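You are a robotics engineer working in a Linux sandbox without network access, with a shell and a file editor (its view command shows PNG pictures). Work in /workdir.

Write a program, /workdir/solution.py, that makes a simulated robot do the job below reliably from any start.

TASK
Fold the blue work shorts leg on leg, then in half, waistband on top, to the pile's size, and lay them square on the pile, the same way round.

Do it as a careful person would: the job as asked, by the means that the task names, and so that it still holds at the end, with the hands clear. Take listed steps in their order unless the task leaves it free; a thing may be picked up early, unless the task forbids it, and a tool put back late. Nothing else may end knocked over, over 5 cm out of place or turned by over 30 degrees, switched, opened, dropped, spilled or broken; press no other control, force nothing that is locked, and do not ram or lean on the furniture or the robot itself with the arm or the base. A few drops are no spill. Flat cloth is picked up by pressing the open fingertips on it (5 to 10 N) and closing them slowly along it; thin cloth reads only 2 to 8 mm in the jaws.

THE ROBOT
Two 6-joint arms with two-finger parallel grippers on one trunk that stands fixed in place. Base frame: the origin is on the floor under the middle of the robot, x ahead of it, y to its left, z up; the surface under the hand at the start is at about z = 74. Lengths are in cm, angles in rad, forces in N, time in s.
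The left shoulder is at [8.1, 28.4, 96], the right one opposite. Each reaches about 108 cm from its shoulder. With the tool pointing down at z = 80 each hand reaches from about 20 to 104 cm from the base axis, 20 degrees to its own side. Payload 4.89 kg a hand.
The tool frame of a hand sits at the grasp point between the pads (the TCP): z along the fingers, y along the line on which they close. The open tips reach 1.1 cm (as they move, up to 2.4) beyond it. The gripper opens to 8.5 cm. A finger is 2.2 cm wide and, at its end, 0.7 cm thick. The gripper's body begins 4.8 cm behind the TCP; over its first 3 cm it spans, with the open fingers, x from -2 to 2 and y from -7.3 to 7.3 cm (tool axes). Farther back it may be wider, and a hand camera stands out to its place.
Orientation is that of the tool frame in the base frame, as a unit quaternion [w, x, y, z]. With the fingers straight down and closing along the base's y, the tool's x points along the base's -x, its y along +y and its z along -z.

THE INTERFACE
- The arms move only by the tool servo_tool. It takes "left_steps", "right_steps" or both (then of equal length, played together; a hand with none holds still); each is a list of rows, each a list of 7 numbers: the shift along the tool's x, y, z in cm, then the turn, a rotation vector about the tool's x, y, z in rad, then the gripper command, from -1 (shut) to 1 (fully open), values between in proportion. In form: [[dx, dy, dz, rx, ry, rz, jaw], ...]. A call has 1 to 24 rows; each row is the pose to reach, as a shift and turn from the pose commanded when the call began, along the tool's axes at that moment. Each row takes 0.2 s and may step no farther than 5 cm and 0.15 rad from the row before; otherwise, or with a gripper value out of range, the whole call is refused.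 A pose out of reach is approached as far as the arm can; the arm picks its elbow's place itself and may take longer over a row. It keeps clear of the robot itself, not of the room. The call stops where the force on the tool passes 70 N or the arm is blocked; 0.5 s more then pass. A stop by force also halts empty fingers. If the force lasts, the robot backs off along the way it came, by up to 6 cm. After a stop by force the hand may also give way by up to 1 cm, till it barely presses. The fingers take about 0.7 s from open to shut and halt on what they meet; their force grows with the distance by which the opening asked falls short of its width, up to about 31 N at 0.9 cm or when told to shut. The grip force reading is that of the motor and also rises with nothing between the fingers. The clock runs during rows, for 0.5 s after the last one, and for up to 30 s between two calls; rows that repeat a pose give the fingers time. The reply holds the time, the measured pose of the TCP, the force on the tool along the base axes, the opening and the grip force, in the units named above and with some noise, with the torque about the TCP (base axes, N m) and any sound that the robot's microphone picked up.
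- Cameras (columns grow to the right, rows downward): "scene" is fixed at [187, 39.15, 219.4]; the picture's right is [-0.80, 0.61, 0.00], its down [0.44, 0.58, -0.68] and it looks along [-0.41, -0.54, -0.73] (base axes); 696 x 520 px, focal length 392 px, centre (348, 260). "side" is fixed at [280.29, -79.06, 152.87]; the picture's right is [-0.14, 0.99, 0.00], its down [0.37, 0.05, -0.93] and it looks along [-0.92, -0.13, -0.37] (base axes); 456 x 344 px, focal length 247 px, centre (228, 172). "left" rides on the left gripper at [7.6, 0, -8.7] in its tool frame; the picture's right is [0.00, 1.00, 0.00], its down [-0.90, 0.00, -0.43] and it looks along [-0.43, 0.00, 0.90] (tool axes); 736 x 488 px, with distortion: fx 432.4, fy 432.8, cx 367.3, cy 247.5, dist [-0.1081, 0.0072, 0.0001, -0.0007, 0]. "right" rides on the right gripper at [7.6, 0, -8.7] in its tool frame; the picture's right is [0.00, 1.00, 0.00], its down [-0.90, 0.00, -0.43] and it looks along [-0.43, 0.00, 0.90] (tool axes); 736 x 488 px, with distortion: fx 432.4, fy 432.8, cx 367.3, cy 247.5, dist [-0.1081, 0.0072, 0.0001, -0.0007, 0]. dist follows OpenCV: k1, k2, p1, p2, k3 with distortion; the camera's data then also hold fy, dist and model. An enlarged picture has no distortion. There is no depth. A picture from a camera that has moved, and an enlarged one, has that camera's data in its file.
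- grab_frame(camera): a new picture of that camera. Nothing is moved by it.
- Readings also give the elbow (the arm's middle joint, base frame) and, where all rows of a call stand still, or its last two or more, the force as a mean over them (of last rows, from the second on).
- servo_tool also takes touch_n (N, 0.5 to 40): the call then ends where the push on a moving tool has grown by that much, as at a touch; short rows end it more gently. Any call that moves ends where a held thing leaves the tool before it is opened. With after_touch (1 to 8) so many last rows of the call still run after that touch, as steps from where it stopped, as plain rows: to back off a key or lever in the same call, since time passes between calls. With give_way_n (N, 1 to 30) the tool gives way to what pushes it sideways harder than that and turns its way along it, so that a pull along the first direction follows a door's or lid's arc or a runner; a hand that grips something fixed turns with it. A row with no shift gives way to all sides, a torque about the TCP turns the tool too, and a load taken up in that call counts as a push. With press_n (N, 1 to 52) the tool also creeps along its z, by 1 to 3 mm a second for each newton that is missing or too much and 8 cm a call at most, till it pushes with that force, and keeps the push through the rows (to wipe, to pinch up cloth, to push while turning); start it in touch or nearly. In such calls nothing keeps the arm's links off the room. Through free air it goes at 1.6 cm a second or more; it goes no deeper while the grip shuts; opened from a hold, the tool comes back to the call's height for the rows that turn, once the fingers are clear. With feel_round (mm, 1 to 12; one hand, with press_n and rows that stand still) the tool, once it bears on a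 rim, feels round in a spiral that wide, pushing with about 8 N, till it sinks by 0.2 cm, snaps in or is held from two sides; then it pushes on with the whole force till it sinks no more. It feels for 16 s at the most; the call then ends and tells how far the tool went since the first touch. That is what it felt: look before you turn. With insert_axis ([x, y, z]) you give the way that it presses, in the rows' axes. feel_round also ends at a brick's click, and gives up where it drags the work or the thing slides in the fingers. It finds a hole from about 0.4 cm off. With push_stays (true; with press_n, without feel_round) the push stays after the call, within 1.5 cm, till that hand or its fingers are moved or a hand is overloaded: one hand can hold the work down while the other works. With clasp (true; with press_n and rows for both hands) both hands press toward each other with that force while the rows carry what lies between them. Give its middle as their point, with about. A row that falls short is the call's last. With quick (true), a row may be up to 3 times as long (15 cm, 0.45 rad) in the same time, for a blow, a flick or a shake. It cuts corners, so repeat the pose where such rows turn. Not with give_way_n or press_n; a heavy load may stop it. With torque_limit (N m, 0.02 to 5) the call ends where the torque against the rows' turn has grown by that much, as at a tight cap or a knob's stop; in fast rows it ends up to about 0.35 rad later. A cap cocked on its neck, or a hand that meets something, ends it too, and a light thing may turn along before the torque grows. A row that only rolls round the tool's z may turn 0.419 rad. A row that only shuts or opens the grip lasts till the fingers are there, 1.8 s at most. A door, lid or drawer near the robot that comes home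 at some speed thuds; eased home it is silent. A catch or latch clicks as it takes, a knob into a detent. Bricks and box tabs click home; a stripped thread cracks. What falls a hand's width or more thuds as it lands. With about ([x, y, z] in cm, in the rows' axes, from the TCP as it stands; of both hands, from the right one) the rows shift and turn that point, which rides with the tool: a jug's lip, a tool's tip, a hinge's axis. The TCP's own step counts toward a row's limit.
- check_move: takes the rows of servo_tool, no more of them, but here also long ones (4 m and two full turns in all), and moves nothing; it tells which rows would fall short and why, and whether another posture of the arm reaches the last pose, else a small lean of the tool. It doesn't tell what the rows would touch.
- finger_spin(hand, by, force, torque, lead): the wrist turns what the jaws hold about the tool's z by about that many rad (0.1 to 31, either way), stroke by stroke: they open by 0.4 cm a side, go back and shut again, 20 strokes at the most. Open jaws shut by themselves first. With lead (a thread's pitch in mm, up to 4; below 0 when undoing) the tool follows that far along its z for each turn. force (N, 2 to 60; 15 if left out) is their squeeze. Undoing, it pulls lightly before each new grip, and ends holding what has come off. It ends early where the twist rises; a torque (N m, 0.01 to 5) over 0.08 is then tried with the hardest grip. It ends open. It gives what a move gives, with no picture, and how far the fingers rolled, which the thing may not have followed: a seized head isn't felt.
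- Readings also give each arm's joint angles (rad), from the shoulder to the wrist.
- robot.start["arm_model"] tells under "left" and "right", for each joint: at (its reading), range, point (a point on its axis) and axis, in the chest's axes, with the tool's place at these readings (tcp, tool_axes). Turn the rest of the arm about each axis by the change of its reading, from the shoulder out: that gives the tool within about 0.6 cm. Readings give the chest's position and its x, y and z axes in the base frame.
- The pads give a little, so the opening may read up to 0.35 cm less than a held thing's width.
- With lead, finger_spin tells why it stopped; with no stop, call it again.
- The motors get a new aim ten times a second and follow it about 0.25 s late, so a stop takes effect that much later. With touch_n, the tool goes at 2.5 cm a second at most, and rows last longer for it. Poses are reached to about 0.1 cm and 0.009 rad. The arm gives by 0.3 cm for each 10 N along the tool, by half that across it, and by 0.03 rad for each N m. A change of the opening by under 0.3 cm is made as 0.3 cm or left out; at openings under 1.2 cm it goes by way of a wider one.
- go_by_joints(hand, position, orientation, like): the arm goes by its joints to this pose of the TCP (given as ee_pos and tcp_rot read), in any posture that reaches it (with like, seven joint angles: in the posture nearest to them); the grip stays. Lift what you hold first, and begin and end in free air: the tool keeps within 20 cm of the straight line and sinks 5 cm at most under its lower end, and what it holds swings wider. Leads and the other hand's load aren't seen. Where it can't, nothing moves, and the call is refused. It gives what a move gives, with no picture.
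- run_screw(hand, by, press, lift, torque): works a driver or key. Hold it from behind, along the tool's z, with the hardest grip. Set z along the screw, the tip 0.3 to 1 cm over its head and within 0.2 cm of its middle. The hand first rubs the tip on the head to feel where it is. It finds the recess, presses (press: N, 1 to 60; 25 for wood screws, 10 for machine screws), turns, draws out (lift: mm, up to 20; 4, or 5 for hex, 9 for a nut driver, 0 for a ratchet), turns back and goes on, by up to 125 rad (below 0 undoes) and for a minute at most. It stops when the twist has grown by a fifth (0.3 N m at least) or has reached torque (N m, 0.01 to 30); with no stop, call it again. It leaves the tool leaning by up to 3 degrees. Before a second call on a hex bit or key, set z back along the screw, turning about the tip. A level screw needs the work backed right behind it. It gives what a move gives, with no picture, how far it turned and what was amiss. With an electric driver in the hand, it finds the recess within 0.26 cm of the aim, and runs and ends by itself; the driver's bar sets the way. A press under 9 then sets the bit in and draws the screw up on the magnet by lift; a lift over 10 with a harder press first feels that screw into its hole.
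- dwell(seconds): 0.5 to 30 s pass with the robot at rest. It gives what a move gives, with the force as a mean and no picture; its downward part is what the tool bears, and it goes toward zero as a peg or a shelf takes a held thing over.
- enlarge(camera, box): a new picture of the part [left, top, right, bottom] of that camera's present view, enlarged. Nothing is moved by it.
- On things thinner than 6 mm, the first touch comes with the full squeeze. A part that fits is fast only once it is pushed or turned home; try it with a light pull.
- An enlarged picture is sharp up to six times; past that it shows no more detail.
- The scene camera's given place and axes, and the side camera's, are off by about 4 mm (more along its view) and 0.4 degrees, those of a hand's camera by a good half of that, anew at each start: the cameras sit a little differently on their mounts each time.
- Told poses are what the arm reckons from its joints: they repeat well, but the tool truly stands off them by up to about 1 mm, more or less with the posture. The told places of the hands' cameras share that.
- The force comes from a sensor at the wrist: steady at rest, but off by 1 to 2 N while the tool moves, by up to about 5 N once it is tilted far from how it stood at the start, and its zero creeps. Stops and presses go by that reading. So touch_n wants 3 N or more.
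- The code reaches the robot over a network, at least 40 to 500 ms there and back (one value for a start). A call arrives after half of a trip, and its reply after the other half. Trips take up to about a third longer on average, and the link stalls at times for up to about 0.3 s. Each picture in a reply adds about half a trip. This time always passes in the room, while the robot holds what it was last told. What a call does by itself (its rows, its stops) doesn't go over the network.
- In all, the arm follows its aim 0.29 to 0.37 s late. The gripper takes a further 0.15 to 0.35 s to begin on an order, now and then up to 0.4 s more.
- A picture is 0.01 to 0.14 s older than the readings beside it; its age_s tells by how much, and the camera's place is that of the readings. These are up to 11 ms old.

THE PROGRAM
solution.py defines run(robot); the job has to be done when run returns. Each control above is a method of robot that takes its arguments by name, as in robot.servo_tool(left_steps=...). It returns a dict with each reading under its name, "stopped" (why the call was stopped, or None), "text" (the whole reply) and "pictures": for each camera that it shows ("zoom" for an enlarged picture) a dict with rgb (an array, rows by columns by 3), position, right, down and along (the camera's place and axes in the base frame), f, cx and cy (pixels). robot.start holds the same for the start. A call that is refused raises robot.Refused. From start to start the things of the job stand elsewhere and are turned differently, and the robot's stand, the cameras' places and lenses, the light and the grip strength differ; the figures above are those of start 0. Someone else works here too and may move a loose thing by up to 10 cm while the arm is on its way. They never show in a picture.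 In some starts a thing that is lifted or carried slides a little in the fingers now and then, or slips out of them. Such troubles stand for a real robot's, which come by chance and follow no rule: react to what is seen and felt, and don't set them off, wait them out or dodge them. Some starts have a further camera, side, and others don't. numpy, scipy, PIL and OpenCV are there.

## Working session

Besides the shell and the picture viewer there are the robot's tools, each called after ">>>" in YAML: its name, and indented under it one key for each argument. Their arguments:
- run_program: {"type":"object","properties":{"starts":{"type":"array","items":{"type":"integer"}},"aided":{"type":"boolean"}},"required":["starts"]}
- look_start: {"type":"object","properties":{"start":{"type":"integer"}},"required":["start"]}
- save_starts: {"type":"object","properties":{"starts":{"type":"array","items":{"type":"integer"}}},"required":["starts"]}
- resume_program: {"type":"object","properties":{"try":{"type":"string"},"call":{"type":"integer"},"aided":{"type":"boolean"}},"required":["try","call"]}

Start 0 reads:
time: 0.0
left_ee_pos: [68.63, 38.14, 104.87]
left_tcp_rot: [0.0, 0.0, 1.0, 0.0]
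left_wrist_force: [0.0, 0.0, 0.0]
left_torque: [0.0, 0.0, 0.0]
left_gripper_width: 8.53
left_finger_force: 0.1
left_joint angles: [-0.154, 0.307, 0.0, 1.456, 1.761, 1.573, -0.152]
left_elbow: [18.78, 43.29, 136.49]
right_ee_pos: [61.29, -10.36, 101.1]
right_tcp_rot: [0.0, 0.0, 1.0, 0.0]
right_wrist_force: [0.0, 0.0, 0.0]
right_torque: [0.0, 0.0, 0.0]
right_gripper_width: 8.53
right_finger_force: 0.1
right_joint angles: [0.309, 0.349, 0.0, 1.496, 1.845, 1.571, 0.307]
right_elbow: [19.58, -36.89, 135.9]
chest position: [0.0, 0.01, 96.0]
chest axes: [[1.0, 0.0, 0.0], [0.0, 1.0, 0.0], [0.0, 0.0, 1.0]]
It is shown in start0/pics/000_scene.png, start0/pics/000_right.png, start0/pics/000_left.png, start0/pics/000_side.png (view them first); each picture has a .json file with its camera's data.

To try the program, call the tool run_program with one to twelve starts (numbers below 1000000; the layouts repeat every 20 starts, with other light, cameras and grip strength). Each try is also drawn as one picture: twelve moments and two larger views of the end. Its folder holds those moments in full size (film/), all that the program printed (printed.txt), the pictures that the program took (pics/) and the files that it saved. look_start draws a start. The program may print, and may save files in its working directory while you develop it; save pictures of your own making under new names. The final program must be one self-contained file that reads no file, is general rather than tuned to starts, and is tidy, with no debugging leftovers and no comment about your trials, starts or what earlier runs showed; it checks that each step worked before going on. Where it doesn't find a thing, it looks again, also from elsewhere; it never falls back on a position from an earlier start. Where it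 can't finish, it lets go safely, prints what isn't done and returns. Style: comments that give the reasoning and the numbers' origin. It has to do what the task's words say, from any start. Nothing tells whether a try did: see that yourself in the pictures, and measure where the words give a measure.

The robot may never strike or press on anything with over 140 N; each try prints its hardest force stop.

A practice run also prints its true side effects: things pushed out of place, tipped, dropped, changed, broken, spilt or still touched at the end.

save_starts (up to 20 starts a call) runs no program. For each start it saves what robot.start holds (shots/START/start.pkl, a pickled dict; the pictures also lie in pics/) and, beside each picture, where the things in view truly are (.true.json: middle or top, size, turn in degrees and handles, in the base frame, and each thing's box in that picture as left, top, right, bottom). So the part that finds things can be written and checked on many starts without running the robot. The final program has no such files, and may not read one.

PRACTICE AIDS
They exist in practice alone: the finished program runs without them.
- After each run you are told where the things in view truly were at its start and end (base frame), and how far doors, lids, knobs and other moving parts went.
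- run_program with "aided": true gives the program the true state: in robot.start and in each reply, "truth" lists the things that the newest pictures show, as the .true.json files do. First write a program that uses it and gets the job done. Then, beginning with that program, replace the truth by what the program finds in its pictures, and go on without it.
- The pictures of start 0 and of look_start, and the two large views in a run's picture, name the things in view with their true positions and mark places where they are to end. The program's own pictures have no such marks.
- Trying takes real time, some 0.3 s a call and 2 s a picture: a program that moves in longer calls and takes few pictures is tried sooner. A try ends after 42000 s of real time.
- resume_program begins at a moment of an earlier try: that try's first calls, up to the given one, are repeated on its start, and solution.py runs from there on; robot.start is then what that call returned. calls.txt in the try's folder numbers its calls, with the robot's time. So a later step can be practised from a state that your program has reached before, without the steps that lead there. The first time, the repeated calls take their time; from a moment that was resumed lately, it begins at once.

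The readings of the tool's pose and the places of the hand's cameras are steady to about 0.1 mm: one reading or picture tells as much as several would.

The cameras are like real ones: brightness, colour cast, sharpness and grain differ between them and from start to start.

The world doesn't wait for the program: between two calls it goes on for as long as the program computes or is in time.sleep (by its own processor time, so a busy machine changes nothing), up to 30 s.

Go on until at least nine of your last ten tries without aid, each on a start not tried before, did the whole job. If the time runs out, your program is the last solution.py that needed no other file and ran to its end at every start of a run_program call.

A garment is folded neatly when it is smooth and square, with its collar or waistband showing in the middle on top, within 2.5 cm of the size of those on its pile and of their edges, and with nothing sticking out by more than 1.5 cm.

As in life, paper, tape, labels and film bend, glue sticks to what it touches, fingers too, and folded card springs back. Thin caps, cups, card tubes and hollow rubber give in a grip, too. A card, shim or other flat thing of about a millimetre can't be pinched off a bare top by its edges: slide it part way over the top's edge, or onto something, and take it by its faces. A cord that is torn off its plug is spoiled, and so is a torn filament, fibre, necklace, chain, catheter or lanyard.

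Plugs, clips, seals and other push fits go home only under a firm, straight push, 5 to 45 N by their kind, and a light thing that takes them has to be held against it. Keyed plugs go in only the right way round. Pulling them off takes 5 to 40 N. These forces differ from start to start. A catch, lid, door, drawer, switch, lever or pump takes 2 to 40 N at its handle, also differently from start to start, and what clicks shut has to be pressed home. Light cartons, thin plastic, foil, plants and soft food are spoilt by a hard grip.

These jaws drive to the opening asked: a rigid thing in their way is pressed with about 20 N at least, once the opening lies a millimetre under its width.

```bash
cd /workdir; ls -laR . | head -50; cat start0/pics/*.json; nproc; free -g; python3 -c "import numpy, scipy, cv2, PIL; print(numpy.__version__, scipy.__version__, cv2.__version__, PIL.__version__)"; python3 --version; pip list 2>/dev/null
```

```text
.:
total 16
drwxr-xr-x  4 agent agent 4096 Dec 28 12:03 .
drwxr-xr-x 22 root  root  4096 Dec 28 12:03 ..
drwxr-xr-x  2 agent agent 4096 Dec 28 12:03 pics
drwxr-xr-x  3 agent agent 4096 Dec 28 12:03 start0

./pics:
total 8
drwxr-xr-x 2 agent agent 4096 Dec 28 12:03 .
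drwxr-xr-x 4 agent agent 4096 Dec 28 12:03 ..

./start0:
total 12
drwxr-xr-x 3 agent agent 4096 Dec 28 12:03 .
drwxr-xr-x 4 agent agent 4096 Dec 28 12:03 ..
drwxr-xr-x 2 agent agent 4096 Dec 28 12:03 pics

./start0/pics:
total 1824
drwxr-xr-x 2 agent agent   4096 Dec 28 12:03 .
drwxr-xr-x 3 agent agent   4096 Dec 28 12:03 ..
-rw-r--r-- 1 agent agent    271 Jan  1  1970 000_left.json
-rw-r--r-- 1 agent agent 479064 Jan  1  1970 000_left.png
-rw-r--r-- 1 agent agent    269 Jan  1  1970 000_right.json
-rw-r--r-- 1 agent agent 501039 Jan  1  1970 000_right.png
-rw-r--r-- 1 agent agent    194 Jan  1  1970 000_scene.json
-rw-r--r-- 1 agent agent 621794 Jan  1  1970 000_scene.png
-rw-r--r-- 1 agent agent    195 Jan  1  1970 000_side.json
-rw-r--r-- 1 agent agent 235412 Jan  1  1970 000_side.png
{"position": [61.06, 38.12, 113.51], "right": [0.0006, 1.0, 0.0012], "down": [0.9028, -0.0011, 0.4303], "along": [0.4303, 0.0009, -0.9028], "f": 432.4, "cx": 367.3, "cy": 247.5, "fy": 432.8, "dist": [-0.1081, 0.0072, 0.0001, -0.0007, 0], "model": "radial", "age_s": 0.03}{"position": [53.68, -10.37, 109.81], "right": [0.0004, 1.0, 0.0002], "down": [0.9029, -0.0005, 0.43], "along": [0.43, 0.0001, -0.9029], "f": 432.4, "cx": 367.3, "cy": 247.5, "fy": 432.8, "dist": [-0.1081, 0.0072, 0.0001, -0.0007, 0], "model": "radial", "age_s": 0.046}{"position": [187.0, 39.15, 219.4], "right": [-0.7958, 0.6055, 0.0], "down": [0.4441, 0.5837, -0.6798], "along": [-0.4116, -0.541, -0.7334], "f": 392.4, "cx": 348.0, "cy": 260.0, "age_s": 0.073}{"position": [280.29, -79.06, 152.87], "right": [-0.1403, 0.9901, 0.0], "down": [0.3711, 0.0526, -0.9271], "along": [-0.9179, -0.13, -0.3748], "f": 246.8, "cx": 228.0, "cy": 172.0, "age_s": 0.12}2
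               total        used        free      shared  buff/cache   available
Mem:               3           0           3           0           0           3
Swap:              0           0           0
2.3.5 1.16.1 4.12.0 12.3.0
Python 3.13.15
```

View /workdir/start0/pics/000_scene.png

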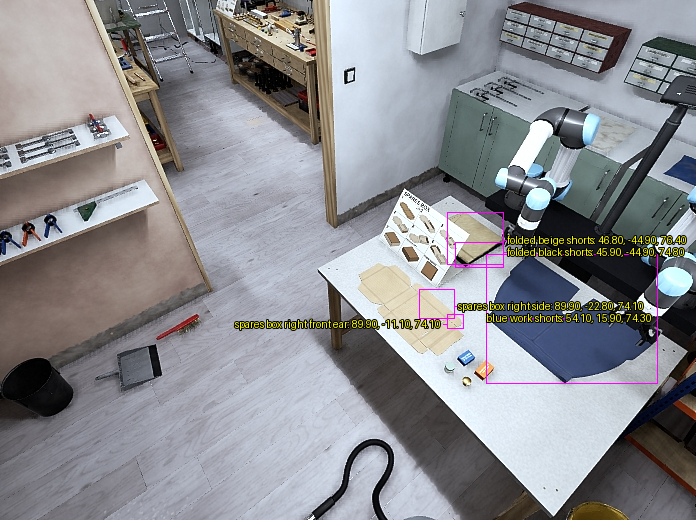

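View /workdir/start0/pics/000_right.png

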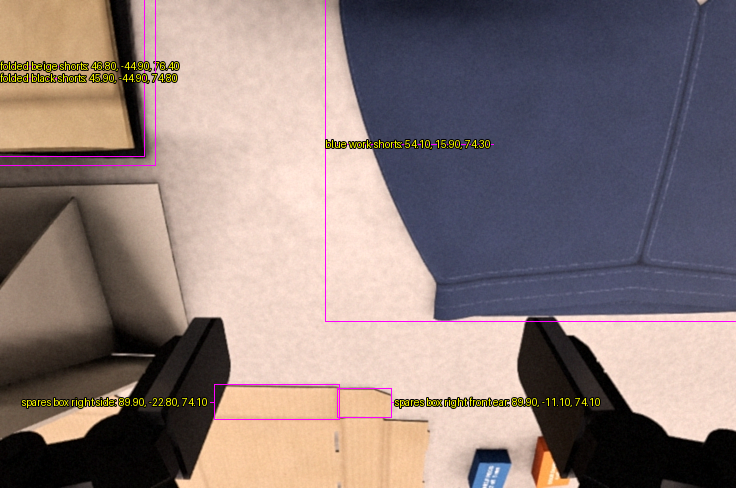

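View /workdir/start0/pics/000_left.png

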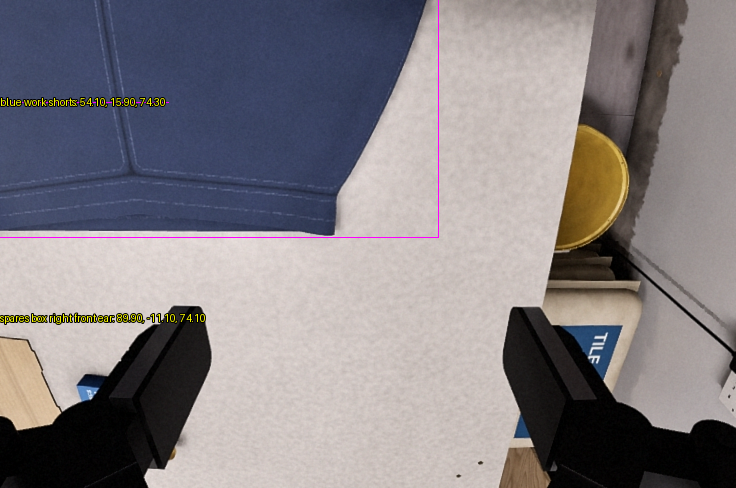

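View /workdir/start0/pics/000_side.png

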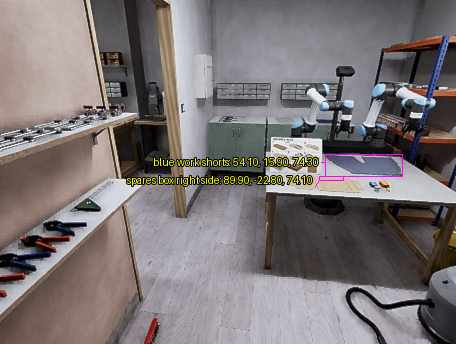

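>>> save_starts:
  starts: [0,1,2,3,4,5,6,7,8,9,10,11,12,13,14,15,16,17,18,19]

```text
shots/0: start.pkl, pics/000_scene.true.json, pics/000_right.true.json, pics/000_left.true.json, pics/000_side.true.json
shots/1: start.pkl, pics/000_scene.true.json, pics/000_right.true.json, pics/000_left.true.json, pics/000_side.true.json
shots/2: start.pkl, pics/000_scene.true.json, pics/000_right.true.json, pics/000_left.true.json, pics/000_side.true.json
shots/3: start.pkl, pics/000_scene.true.json, pics/000_right.true.json, pics/000_left.true.json, pics/000_side.true.json
shots/4: start.pkl, pics/000_scene.true.json, pics/000_right.true.json, pics/000_left.true.json, pics/000_side.true.json
shots/5: start.pkl, pics/000_scene.true.json, pics/000_right.true.json, pics/000_left.true.json, pics/000_side.true.json
shots/6: start.pkl, pics/000_scene.true.json, pics/000_right.true.json, pics/000_left.true.json, pics/000_side.true.json
shots/7: start.pkl, pics/000_scene.true.json, pics/000_right.true.json, pics/000_left.true.json, pics/000_side.true.json
shots/8: start.pkl, pics/000_scene.true.json, pics/000_right.true.json, pics/000_left.true.json, pics/000_side.true.json
shots/9: start.pkl, pics/000_scene.true.json, pics/000_right.true.json, pics/000_left.true.json, pics/000_side.true.json
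shots/10: start.pkl, pics/000_scene.true.json, pics/000_right.true.json, pics/000_left.true.json, pics/000_side.true.json
shots/11: start.pkl, pics/000_scene.true.json, pics/000_right.true.json, pics/000_left.true.json, pics/000_side.true.json
shots/12: start.pkl, pics/000_scene.true.json, pics/000_right.true.json, pics/000_left.true.json, pics/000_side.true.json
shots/13: start.pkl, pics/000_scene.true.json, pics/000_right.true.json, pics/000_left.true.json, pics/000_side.true.json
shots/14: start.pkl, pics/000_scene.true.json, pics/000_right.true.json, pics/000_left.true.json, pics/000_side.true.json
shots/15: start.pkl, pics/000_scene.true.json, pics/000_right.true.json, pics/000_left.true.json, pics/000_side.true.json
shots/16: start.pkl, pics/000_scene.true.json, pics/000_right.true.json, pics/000_left.true.json, pics/000_side.true.json
shots/17: start.pkl, pics/000_scene.true.json, pics/000_right.true.json, pics/000_left.true.json, pics/000_side.true.json
shots/18: start.pkl, pics/000_scene.true.json, pics/000_right.true.json, pics/000_left.true.json, pics/000_side.true.json
shots/19: start.pkl, pics/000_scene.true.json, pics/000_right.true.json, pics/000_left.true.json, pics/000_side.true.json
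```

```bash
cd /workdir; ls shots/0 shots/0/pics; cat shots/0/pics/000_scene.true.json; echo; python3 -c "
import pickle
d=pickle.load(open('shots/0/start.pkl','rb'))
for k,v in d.items():
    if k=='pictures':
        for c,p in v.items(): print(c,{a:(b if a!='rgb' else b.shape) for a,b in p.items()})
    else: print(k,v)
"
python3 - <<'E'
import json,pickle
for s in range(20):
    d=pickle.load(open(f'shots/{s}/start.pkl','rb'))
    print(s,d['left_ee_pos'],d['right_ee_pos'],d['pictures']['scene']['position'],d['pictures']['scene']['f'])
    seen={}
    for c in ['scene','right','left','side']:
        t=json.load(open(f'shots/{s}/pics/000_{c}.true.json'))
        if isinstance(t,dict): t=t.get('things',t)
        for o in t:
            seen[o['name']]=o
    for n,o in seen.items():
        if 'shorts' in n: print('   ',{k:v for k,v in o.items() if k!='box'})
E
```

```text
shots/0:
pics
start.pkl

shots/0/pics:
000_left.json
000_left.png
000_left.true.json
000_right.json
000_right.png
000_right.true.json
000_scene.json
000_scene.png
000_scene.true.json
000_side.json
000_side.png
000_side.true.json
{"time_s": 0.0, "things": [{"name": "blue work shorts", "centre": [54.1, 15.9, 74.3], "corners": [[30.6, 47.8, 74.6], [30.1, -15.6, 74.6], [78.1, -4.1, 74.7], [78.3, 35.2, 75.1]], "top_z": 75.8, "own_corners": [[30.6, 47.8, 74.6], [30.1, -15.6, 74.6], [78.1, -4.1, 74.7], [78.3, 35.2, 75.1]], "lies_open": 1.0, "neck": [78.3, 15.7, 74.2], "box": [486, 254, 657, 383]}, {"name": "spares box right front ear", "centre": [89.9, -11.1, 74.1], "handles": [[90.4, -8.8, 74.1]], "moves": "turns", "axis": [1.0, 0.0, 0.0], "pivot": [89.9, -14.0, 74.1], "now": -0.0, "shut_open": [90.0, 0.0], "box": [447, 314, 463, 328]}, {"name": "spares box right side", "centre": [89.9, -22.8, 74.1], "moves":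 "turns", "axis": [0.0, 1.0, 0.0], "pivot": [92.4, -22.8, 74.1], "now": 0.0, "shut_open": [90.0, 0.0], "box": [419, 289, 454, 318]}, {"name": "folded beige shorts", "centre": [46.8, -44.9, 76.4], "size": [31.7, 27.8, 1.6], "yaw": -91.0, "tilt": 0, "foot_top_z": [75.6, 77.2], "box": [447, 212, 503, 264]}, {"name": "folded black shorts", "centre": [45.9, -44.9, 74.8], "size": [31.7, 27.8, 1.6], "yaw": -94.0, "tilt": 0, "foot_top_z": [73.7, 75.8], "box": [455, 242, 503, 267]}]}
stopped None
text time: 0.0
left_ee_pos: [68.63, 38.14, 104.87]
left_tcp_rot: [0.0, 0.0, 1.0, 0.0]
left_wrist_force: [0.0, 0.0, 0.0]
left_torque: [0.0, 0.0, 0.0]
left_gripper_width: 8.53
left_finger_force: 0.1
left_joint angles: [-0.154, 0.307, 0.0, 1.456, 1.761, 1.573, -0.152]
left_elbow: [18.78, 43.29, 136.49]
right_ee_pos: [61.29, -10.36, 101.1]
right_tcp_rot: [0.0, 0.0, 1.0, 0.0]
right_wrist_force: [0.0, 0.0, 0.0]
right_torque: [0.0, 0.0, 0.0]
right_gripper_width: 8.53
right_finger_force: 0.1
right_joint angles: [0.309, 0.349, 0.0, 1.496, 1.845, 1.571, 0.307]
right_elbow: [19.58, -36.89, 135.9]
chest position: [0.0, 0.01, 96.0]
chest axes: [[1.0, 0.0, 0.0], [0.0, 1.0, 0.0], [0.0, 0.0, 1.0]]
time 0.0
left_ee_pos [68.63, 38.14, 104.87]
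left_tcp_rot [0.0, 0.0, 1.0, 0.0]
left_wrist_force [0.0, 0.0, 0.0]
left_torque [0.0, 0.0, 0.0]
left_gripper_width 8.53
left_finger_force 0.1
left_joint angles [-0.154, 0.307, 0.0, 1.456, 1.761, 1.573, -0.152]
left_elbow [18.78, 43.29, 136.49]
right_ee_pos [61.29, -10.36, 101.1]
right_tcp_rot [0.0, 0.0, 1.0, 0.0]
right_wrist_force [0.0, 0.0, 0.0]
right_torque [0.0, 0.0, 0.0]
right_gripper_width 8.53
right_finger_force 0.1
right_joint angles [0.309, 0.349, 0.0, 1.496, 1.845, 1.571, 0.307]
right_elbow [19.58, -36.89, 135.9]
chest position [0.0, 0.01, 96.0]
chest axes [[1.0, 0.0, 0.0], [0.0, 1.0, 0.0], [0.0, 0.0, 1.0]]
scene {'position': array([187.  ,  39.15, 219.4 ]), 'right': array([-0.7958,  0.6055,  0.    ]), 'down': array([ 0.4441,  0.5837, -0.6798]), 'along': array([-0.4116, -0.541 , -0.7334]), 'f': 392.4, 'cx': 348.0, 'cy': 260.0, 'age_s': 0.073, 'rgb': (520, 696, 3)}
right {'position': array([ 53.68, -10.37, 109.81]), 'right': array([4.e-04, 1.e+00, 2.e-04]), 'down': array([ 9.029e-01, -5.000e-04,  4.300e-01]), 'along': array([ 4.300e-01,  1.000e-04, -9.029e-01]), 'f': 432.4, 'cx': 367.3, 'cy': 247.5, 'fy': 432.8, 'dist': array([-1.081e-01,  7.200e-03,  1.000e-04, -7.000e-04,  0.000e+00]), 'model': 'radial', 'age_s': 0.046, 'rgb': (488, 736, 3)}
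left {'position': array([ 61.06,  38.12, 113.51]), 'right': array([6.0e-04, 1.0e+00, 1.2e-03]), 'down': array([ 0.9028, -0.0011,  0.4303]), 'along': array([ 4.303e-01,  9.000e-04, -9.028e-01]), 'f': 432.4, 'cx': 367.3, 'cy': 247.5, 'fy': 432.8, 'dist': array([-1.081e-01,  7.200e-03,  1.000e-04, -7.000e-04,  0.000e+00]), 'model': 'radial', 'age_s': 0.03, 'rgb': (488, 736, 3)}
side {'position': array([280.29, -79.06, 152.87]), 'right': array([-0.1403,  0.9901,  0.    ]), 'down': array([ 0.3711,  0.0526, -0.9271]), 'along': array([-0.9179, -0.13  , -0.3748]), 'f': 246.8, 'cx': 228.0, 'cy': 172.0, 'age_s': 0.12, 'rgb': (344, 456, 3)}
arm_model {'left': {'at': [-0.15307, 0.30648, 0.0, 1.45543, 1.76174, 1.57167, -0.15254], 'range': [[-2.96706, 2.96706], [-1.65806, 1.95477], [0.0, 0.0], [0.03491, 2.86234], [-1.15192, 4.76475], [-2.96706, 2.96706], [-3.05433, 3.05433]], 'point': [[6.0, 42.0, 0.0], [8.1, 28.36, 0.0], [8.1, 28.36, 0.0], [18.78, 43.26, 40.52], [56.82, 49.13, 33.07], [58.75, 36.58, 33.07], [68.63, 38.11, 23.07]], 'axis': [[0.0, 0.0, -1.0], [-0.1525, 0.9883, 0.0], [0.0, 0.0, 0.0], [-0.1525, 0.9883, 0.0], [0.1525, -0.9883, 0.0], [0.9883, 0.1525, -0.0003], [0.0004, -0.0008, 1.0]], 'slides': [False, False, False, False, False, False, False], 'tcp': [68.63, 38.13, 8.86], 'tool_axes': [[-1.0, -0.0005, 0.0004], [-0.0005, 1.0, 0.0008], [-0.0004, 0.0008, -1.0]]}, 'right': {'at': [0.30805, 0.34941, 0.0, 1.49627, 1.84551, 1.57097, 0.30735], 'range': [[-2.96706, 2.96706], [-1.65806, 1.95477], [0.0, 0.0], [0.03491, 2.86234], [-1.15192, 4.76475], [-2.96706, 2.96706], [-3.05433, 3.05433]], 'point': [[6.0, -42.0, 0.0], [1.82, -28.85, 0.0], [1.82, -28.85, 0.0], [19.65, -36.92, 39.93], [55.6, -25.48, 29.29], [51.75, -13.38, 29.29], [61.28, -10.35, 19.29]], 'axis': [[0.0, 0.0, 1.0], [-0.3032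, 0.9529, 0.0], [0.0, 0.0, 0.0], [-0.3032, 0.9529, 0.0], [0.3032, -0.9529, 0.0], [-0.9529, -0.3032, 0.0002], [-0.0002, -0.0002, -1.0]], 'slides': [False, False, False, False, False, False, False], 'tcp': [61.28, -10.35, 5.09], 'tool_axes': [[-1.0, -0.0007, 0.0002], [-0.0007, 1.0, -0.0002], [-0.0002, -0.0002, -1.0]]}}
0 [68.63, 38.14, 104.87] [61.29, -10.36, 101.1] [187.    39.15 219.4 ] 392.4
    {'name': 'blue work shorts', 'centre': [54.1, 15.9, 74.3], 'corners': [[30.6, 47.8, 74.6], [30.1, -15.6, 74.6], [78.1, -4.1, 74.7], [78.3, 35.2, 75.1]], 'top_z': 75.8, 'own_corners': [[30.6, 47.8, 74.6], [30.1, -15.6, 74.6], [78.1, -4.1, 74.7], [78.3, 35.2, 75.1]], 'lies_open': 1.0, 'neck': [78.3, 15.7, 74.2]}
    {'name': 'folded beige shorts', 'centre': [46.8, -44.9, 76.4], 'size': [31.7, 27.8, 1.6], 'yaw': -91.0, 'tilt': 0, 'foot_top_z': [75.6, 77.2]}
    {'name': 'folded black shorts', 'centre': [45.9, -44.9, 74.8], 'size': [31.7, 27.8, 1.6], 'yaw': -94.0, 'tilt': 0, 'foot_top_z': [73.7, 75.8]}
1 [68.07, 27.77, 97.76] [49.33, -26.56, 107.64] [161.25  58.11 201.61] 389.6
    {'name': 'blue work shorts', 'centre': [48.8, 0.0, 74.3], 'corners': [[25.0, 31.7, 74.7], [25.0, -31.7, 74.7], [73.0, -19.8, 74.7], [72.9, 19.5, 75.1]], 'top_z': 75.8, 'own_corners': [[25.0, 31.7, 74.7], [25.0, -31.7, 74.7], [73.0, -19.8, 74.7], [72.9, 19.5, 75.1]], 'lies_open': 1.0, 'neck': [73.0, 0.0, 74.2]}
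    {'name': 'folded beige shorts', 'centre': [38.6, -53.0, 76.4], 'size': [31.7, 27.8, 1.6], 'yaw': -89.0, 'tilt': 0, 'foot_top_z': [75.6, 77.2]}
    {'name': 'folded black shorts', 'centre': [37.8, -53.2, 74.8], 'size': [31.7, 27.8, 1.6], 'yaw': -91.0, 'tilt': 0, 'foot_top_z': [73.7, 75.8]}
2 [52.27, 20.37, 104.19] [62.13, -32.14, 105.81] [ 2.5098e+02 -1.0000e-02  2.2785e+02] 449.8
    {'name': 'blue work shorts', 'centre': [48.8, 0.0, 74.3], 'corners': [[25.0, 31.7, 74.7], [25.0, -31.7, 74.7], [73.0, -19.8, 74.7], [72.9, 19.5, 75.1]], 'top_z': 75.8, 'own_corners': [[25.0, 31.7, 74.7], [25.0, -31.7, 74.7], [73.0, -19.8, 74.7], [72.9, 19.5, 75.1]], 'lies_open': 1.0, 'neck': [73.0, 0.0, 74.2]}
    {'name': 'folded beige shorts', 'centre': [42.1, -51.9, 76.4], 'size': [31.7, 27.8, 1.6], 'yaw': -90.0, 'tilt': 0, 'foot_top_z': [75.6, 77.2]}
    {'name': 'folded black shorts', 'centre': [41.3, -52.0, 74.8], 'size': [31.7, 27.8, 1.6], 'yaw': -93.0, 'tilt': 0, 'foot_top_z': [73.7, 75.8]}
3 [68.32, 40.96, 107.85] [54.77, -11.94, 102.37] [223.17 -21.55 229.89] 354.8
    {'name': 'blue work shorts', 'centre': [53.8, 5.0, 74.3], 'corners': [[30.0, 36.7, 74.7], [30.0, -26.7, 74.7], [78.0, -14.8, 74.7], [77.9, 24.5, 75.1]], 'top_z': 75.8, 'own_corners': [[30.0, 36.7, 74.7], [30.0, -26.7, 74.7], [78.0, -14.8, 74.7], [77.9, 24.5, 75.1]], 'lies_open': 1.0, 'neck': [78.0, 5.0, 74.2]}
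4 [68.59, 30.91, 98.83] [64.84, -25.42, 99.84] [206.21  16.43 217.89] 380.5
    {'name': 'blue work shorts', 'centre': [53.8, 5.0, 74.3], 'corners': [[30.0, 36.7, 74.7], [30.0, -26.7, 74.7], [78.0, -14.8, 74.7], [77.9, 24.5, 75.1]], 'top_z': 75.8, 'own_corners': [[30.0, 36.7, 74.7], [30.0, -26.7, 74.7], [78.0, -14.8, 74.7], [77.9, 24.5, 75.1]], 'lies_open': 1.0, 'neck': [78.0, 5.0, 74.2]}
    {'name': 'folded beige shorts', 'centre': [46.1, -50.9, 76.4], 'size': [31.7, 27.8, 1.6], 'yaw': -92.0, 'tilt': 0, 'foot_top_z': [75.6, 77.2]}
    {'name': 'folded black shorts', 'centre': [45.3, -50.7, 74.8], 'size': [31.7, 27.8, 1.6], 'yaw': -94.0, 'tilt': 0, 'foot_top_z': [73.7, 75.8]}
5 [52.25, 20.32, 101.47] [59.98, -19.66, 103.57] [206.77  73.5  212.16] 468.1
    {'name': 'blue work shorts', 'centre': [61.5, 3.9, 74.3], 'corners': [[37.8, 35.7, 74.7], [37.7, -27.8, 74.6], [85.6, -16.0, 74.7], [85.6, 23.3, 75.1]], 'top_z': 75.9, 'own_corners': [[37.8, 35.7, 74.7], [37.7, -27.8, 74.6], [85.6, -16.0, 74.7], [85.6, 23.3, 75.1]], 'lies_open': 1.0, 'neck': [85.7, 3.9, 74.2]}
6 [48.41, 36.36, 105.63] [55.76, -6.09, 101.78] [211.74 -14.32 227.99] 358.2
    {'name': 'blue work shorts', 'centre': [51.8, 16.7, 74.3], 'corners': [[26.0, 46.8, 74.6], [30.1, -16.5, 74.6], [77.2, -1.5, 74.7], [74.6, 37.7, 75.1]], 'top_z': 75.8, 'own_corners': [[26.0, 46.8, 74.6], [30.1, -16.5, 74.6], [77.2, -1.5, 74.7], [74.6, 37.7, 75.1]], 'lies_open': 1.0, 'neck': [75.9, 18.3, 74.2]}
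7 [54.83, 27.94, 101.28] [54.27, -13.93, 106.26] [175.81  55.88 199.81] 385.5
    {'name': 'blue work shorts', 'centre': [53.8, 5.0, 74.3], 'corners': [[30.0, 36.7, 74.7], [30.0, -26.7, 74.7], [78.0, -14.8, 74.7], [77.9, 24.5, 75.1]], 'top_z': 75.8, 'own_corners': [[30.0, 36.7, 74.7], [30.0, -26.7, 74.7], [78.0, -14.8, 74.7], [77.9, 24.5, 75.1]], 'lies_open': 1.0, 'neck': [78.0, 5.0, 74.2]}
    {'name': 'folded beige shorts', 'centre': [46.8, -45.7, 76.4], 'size': [31.7, 27.8, 1.6], 'yaw': -91.0, 'tilt': 0, 'foot_top_z': [75.6, 77.2]}
    {'name': 'folded black shorts', 'centre': [46.0, -45.8, 74.8], 'size': [31.7, 27.8, 1.6], 'yaw': -93.0, 'tilt': 0, 'foot_top_z': [73.7, 75.8]}
8 [58.35, 25.0, 103.14] [53.64, -28.38, 108.21] [206.16   6.48 216.59] 369.8
    {'name': 'blue work shorts', 'centre': [48.8, 0.0, 74.3], 'corners': [[25.0, 31.7, 74.7], [25.0, -31.7, 74.7], [73.0, -19.8, 74.7], [72.9, 19.5, 75.1]], 'top_z': 75.8, 'own_corners': [[25.0, 31.7, 74.7], [25.0, -31.7, 74.7], [73.0, -19.8, 74.7], [72.9, 19.5, 75.1]], 'lies_open': 1.0, 'neck': [73.0, 0.0, 74.2]}
    {'name': 'folded beige shorts', 'centre': [41.3, -53.7, 76.4], 'size': [31.7, 27.8, 1.6], 'yaw': -88.0, 'tilt': 0, 'foot_top_z': [75.6, 77.2]}
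    {'name': 'folded black shorts', 'centre': [40.5, -53.9, 74.8], 'size': [31.7, 27.8, 1.6], 'yaw': -91.0, 'tilt': 0, 'foot_top_z': [73.7, 75.8]}
9 [67.7, 36.15, 101.23] [68.3, -32.22, 99.05] [143.68  36.56 234.84] 416.3
    {'name': 'blue work shorts', 'centre': [49.2, 5.9, 74.3], 'corners': [[22.8, 35.5, 74.6], [28.2, -27.7, 74.6], [75.0, -11.8, 74.7], [71.5, 27.4, 75.0]], 'top_z': 75.8, 'own_corners': [[22.8, 35.5, 74.6], [28.2, -27.7, 74.6], [75.0, -11.8, 74.7], [71.5, 27.4, 75.0]], 'lies_open': 1.0, 'neck': [73.3, 8.0, 74.2]}
    {'name': 'folded beige shorts', 'centre': [41.9, -53.8, 76.4], 'size': [31.7, 27.8, 1.6], 'yaw': -92.0, 'tilt': 0, 'foot_top_z': [75.6, 77.2]}
    {'name': 'folded black shorts', 'centre': [41.0, -53.6, 74.8], 'size': [31.7, 27.8, 1.6], 'yaw': -95.0, 'tilt': 0, 'foot_top_z': [73.7, 75.8]}
10 [50.3, 24.75, 104.64] [60.06, -25.4, 101.21] [ 260.15 -108.95  175.28] 424.0
    {'name': 'blue work shorts', 'centre': [46.5, 6.7, 74.3], 'corners': [[21.7, -24.2, 74.7], [70.0, -13.9, 74.7], [71.2, 25.3, 75.1], [23.8, 39.2, 74.6]], 'top_z': 75.9, 'own_corners': [[23.8, 39.2, 74.6], [21.7, -24.2, 74.7], [70.0, -13.9, 74.7], [71.2, 25.3, 75.1]], 'lies_open': 1.0, 'neck': [70.7, 5.9, 74.2]}
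    {'name': 'folded beige shorts', 'centre': [41.3, -56.5, 76.4], 'size': [31.7, 27.8, 1.6], 'yaw': -91.0, 'tilt': 0, 'foot_top_z': [75.6, 77.2]}
    {'name': 'folded black shorts', 'centre': [40.5, -56.4, 74.8], 'size': [31.7, 27.8, 1.6], 'yaw': -94.0, 'tilt': 0, 'foot_top_z': [73.7, 75.8]}
11 [65.37, 32.9, 98.93] [54.92, -24.45, 104.88] [249.32 -18.9  193.4 ] 355.6
    {'name': 'blue work shorts', 'centre': [49.4, 3.2, 74.3], 'corners': [[25.6, 34.9, 74.7], [25.6, -28.5, 74.7], [73.5, -16.6, 74.7], [73.5, 22.6, 75.1]], 'top_z': 75.9, 'own_corners': [[25.6, 34.9, 74.7], [25.6, -28.5, 74.7], [73.5, -16.6, 74.7], [73.5, 22.6, 75.1]], 'lies_open': 1.0, 'neck': [73.6, 3.2, 74.2]}
    {'name': 'folded beige shorts', 'centre': [41.1, -50.0, 76.4], 'size': [31.7, 27.8, 1.6], 'yaw': -92.0, 'tilt': 0, 'foot_top_z': [75.6, 77.2]}
    {'name': 'folded black shorts', 'centre': [40.3, -49.8, 74.8], 'size': [31.7, 27.8, 1.6], 'yaw': -95.0, 'tilt': 0, 'foot_top_z': [73.7, 75.8]}
12 [66.26, 25.14, 108.11] [70.36, -35.16, 101.09] [241.82 -35.26 202.87] 353.5
    {'name': 'blue work shorts', 'centre': [48.8, 0.0, 74.3], 'corners': [[25.0, 31.7, 74.7], [25.0, -31.7, 74.7], [73.0, -19.8, 74.7], [72.9, 19.5, 75.1]], 'top_z': 75.8, 'own_corners': [[25.0, 31.7, 74.7], [25.0, -31.7, 74.7], [73.0, -19.8, 74.7], [72.9, 19.5, 75.1]], 'lies_open': 1.0, 'neck': [73.0, 0.0, 74.2]}
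    {'name': 'folded beige shorts', 'centre': [39.3, -52.0, 76.4], 'size': [31.7, 27.8, 1.6], 'yaw': -87.0, 'tilt': 0, 'foot_top_z': [75.6, 77.2]}
    {'name': 'folded black shorts', 'centre': [38.6, -52.0, 74.8], 'size': [31.7, 27.8, 1.6], 'yaw': -89.0, 'tilt': 0, 'foot_top_z': [73.7, 75.8]}
13 [67.65, 32.15, 101.35] [52.95, -18.34, 103.51] [254.91 -19.02 184.8 ] 352.6
    {'name': 'blue work shorts', 'centre': [48.8, 0.0, 74.3], 'corners': [[25.0, 31.7, 74.7], [25.0, -31.7, 74.7], [73.0, -19.8, 74.7], [72.9, 19.5, 75.1]], 'top_z': 75.8, 'own_corners': [[25.0, 31.7, 74.7], [25.0, -31.7, 74.7], [73.0, -19.8, 74.7], [72.9, 19.5, 75.1]], 'lies_open': 1.0, 'neck': [73.0, 0.0, 74.2]}
    {'name': 'folded beige shorts', 'centre': [41.3, -52.6, 76.4], 'size': [31.7, 27.8, 1.6], 'yaw': -95.0, 'tilt': 0, 'foot_top_z': [75.6, 77.2]}
    {'name': 'folded black shorts', 'centre': [40.5, -52.1, 74.8], 'size': [31.7, 27.8, 1.6], 'yaw': -97.0, 'tilt': 0, 'foot_top_z': [73.7, 75.8]}
14 [57.32, 30.69, 104.21] [53.3, -17.43, 108.13] [198.8   21.49 219.35] 374.2
    {'name': 'blue work shorts', 'centre': [52.3, 12.5, 74.3], 'corners': [[25.8, 42.0, 74.7], [31.4, -21.2, 74.7], [78.1, -5.1, 74.7], [74.6, 34.0, 75.1]], 'top_z': 75.8, 'own_corners': [[25.8, 42.0, 74.7], [31.4, -21.2, 74.7], [78.1, -5.1, 74.7], [74.6, 34.0, 75.1]], 'lies_open': 1.0, 'neck': [76.4, 14.6, 74.2]}
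15 [55.66, 29.29, 106.37] [55.32, -8.85, 104.92] [222.76   6.98 212.54] 361.7
    {'name': 'blue work shorts', 'centre': [57.2, 16.0, 74.3], 'corners': [[33.2, 47.5, 74.6], [33.6, -15.9, 74.6], [81.5, -3.7, 74.7], [81.2, 35.6, 75.1]], 'top_z': 75.8, 'own_corners': [[33.2, 47.5, 74.6], [33.6, -15.9, 74.6], [81.5, -3.7, 74.7], [81.2, 35.6, 75.1]], 'lies_open': 1.0, 'neck': [81.4, 16.2, 74.2]}
    {'name': 'folded beige shorts', 'centre': [49.7, -43.8, 76.4], 'size': [31.7, 27.8, 1.6], 'yaw': -89.0, 'tilt': 0, 'foot_top_z': [75.6, 77.2]}
16 [71.73, 37.25, 102.32] [57.03, -21.08, 101.96] [196.75  65.44 181.03] 400.3
    {'name': 'blue work shorts', 'centre': [48.8, 0.0, 74.3], 'corners': [[25.0, 31.7, 74.7], [25.0, -31.7, 74.7], [73.0, -19.8, 74.7], [72.9, 19.5, 75.1]], 'top_z': 75.8, 'own_corners': [[25.0, 31.7, 74.7], [25.0, -31.7, 74.7], [73.0, -19.8, 74.7], [72.9, 19.5, 75.1]], 'lies_open': 1.0, 'neck': [73.0, 0.0, 74.2]}
17 [63.02, 23.3, 106.48] [57.64, -25.94, 108.24] [219.13 -43.56 225.62] 362.4
    {'name': 'blue work shorts', 'centre': [51.8, 4.8, 74.3], 'corners': [[26.0, -25.2, 74.6], [74.6, -16.6, 74.7], [77.1, 22.6, 75.1], [30.2, 38.0, 74.6]], 'top_z': 75.9, 'own_corners': [[30.2, 38.0, 74.6], [26.0, -25.2, 74.6], [74.6, -16.6, 74.7], [77.1, 22.6, 75.1]], 'lies_open': 1.0, 'neck': [75.9, 3.2, 74.2]}
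18 [61.01, 27.41, 105.6] [58.27, -26.25, 107.26] [234.18 -45.22 219.86] 359.7
    {'name': 'blue work shorts', 'centre': [51.6, 3.7, 74.3], 'corners': [[27.4, 35.1, 74.6], [28.3, -28.3, 74.7], [76.0, -15.8, 74.7], [75.4, 23.5, 75.1]], 'top_z': 75.9, 'own_corners': [[27.4, 35.1, 74.6], [28.3, -28.3, 74.7], [76.0, -15.8, 74.7], [75.4, 23.5, 75.1]], 'lies_open': 1.0, 'neck': [75.8, 4.0, 74.2]}
19 [53.06, 18.03, 103.61] [57.1, -17.94, 98.62] [254.51 -27.93 176.24] 359.4
    {'name': 'blue work shorts', 'centre': [48.8, 0.0, 74.3], 'corners': [[25.0, 31.7, 74.7], [25.0, -31.7, 74.7], [73.0, -19.8, 74.7], [72.9, 19.5, 75.1]], 'top_z': 75.8, 'own_corners': [[25.0, 31.7, 74.7], [25.0, -31.7, 74.7], [73.0, -19.8, 74.7], [72.9, 19.5, 75.1]], 'lies_open': 1.0, 'neck': [73.0, 0.0, 74.2]}
    {'name': 'folded beige shorts', 'centre': [40.5, -52.3, 76.4], 'size': [31.7, 27.8, 1.6], 'yaw': -85.0, 'tilt': 0, 'foot_top_z': [75.6, 77.2]}
    {'name': 'folded black shorts', 'centre': [39.8, -52.2, 74.8], 'size': [31.7, 27.8, 1.6], 'yaw': -88.0, 'tilt': 0, 'foot_top_z': [73.7, 75.8]}
```

```bash
cd /workdir; mkdir -p dev; cat > dev/mont.py <<'E'
import pickle,cv2,numpy as np,sys
def ortho(p,x0=0,x1=130,y0=-90,y1=80,z=74,s=3):
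    xs=np.arange(x1,x0,-1/s); ys=np.arange(y1,y0,-1/s)
    Y,X=np.meshgrid(ys,xs)
    P=np.stack([X,Y,np.full_like(X,z)],-1)-p['position']
    d=P@p['along']; u=P@p['right']/d; v=P@p['down']/d
    if 'dist' in p:
        k=p['dist']; r2=u*u+v*v; g=1+k[0]*r2+k[1]*r2*r2; bad=(r2>1.6)|(d<1)
        u,v=u*g,v*g; u[bad]=9
    return cv2.remap(p['rgb'],(u*p['f']+p['cx']).astype('f4'),(v*p.get('fy',p['f'])+p['cy']).astype('f4'),cv2.INTER_CUBIC)
if __name__=='__main__':
  for k in range(2):
    ims=[]
    for s in range(k*10,k*10+10):
        d=pickle.load(open(f'shots/{s}/start.pkl','rb'))
        im=ortho(d['pictures']['scene'])[...,::-1].copy()
        cv2.putText(im,str(s),(5,25),0,0.9,(0,0,255),2); ims.append(im)
    ims+= [ims[0]*0]*2
    cv2.imwrite(f'dev/m{k}.png',np.vstack([np.hstack(ims[i:i+4]) for i in range(0,12,4)]))
E
python3 dev/mont.py
```

```text
(no output)
```

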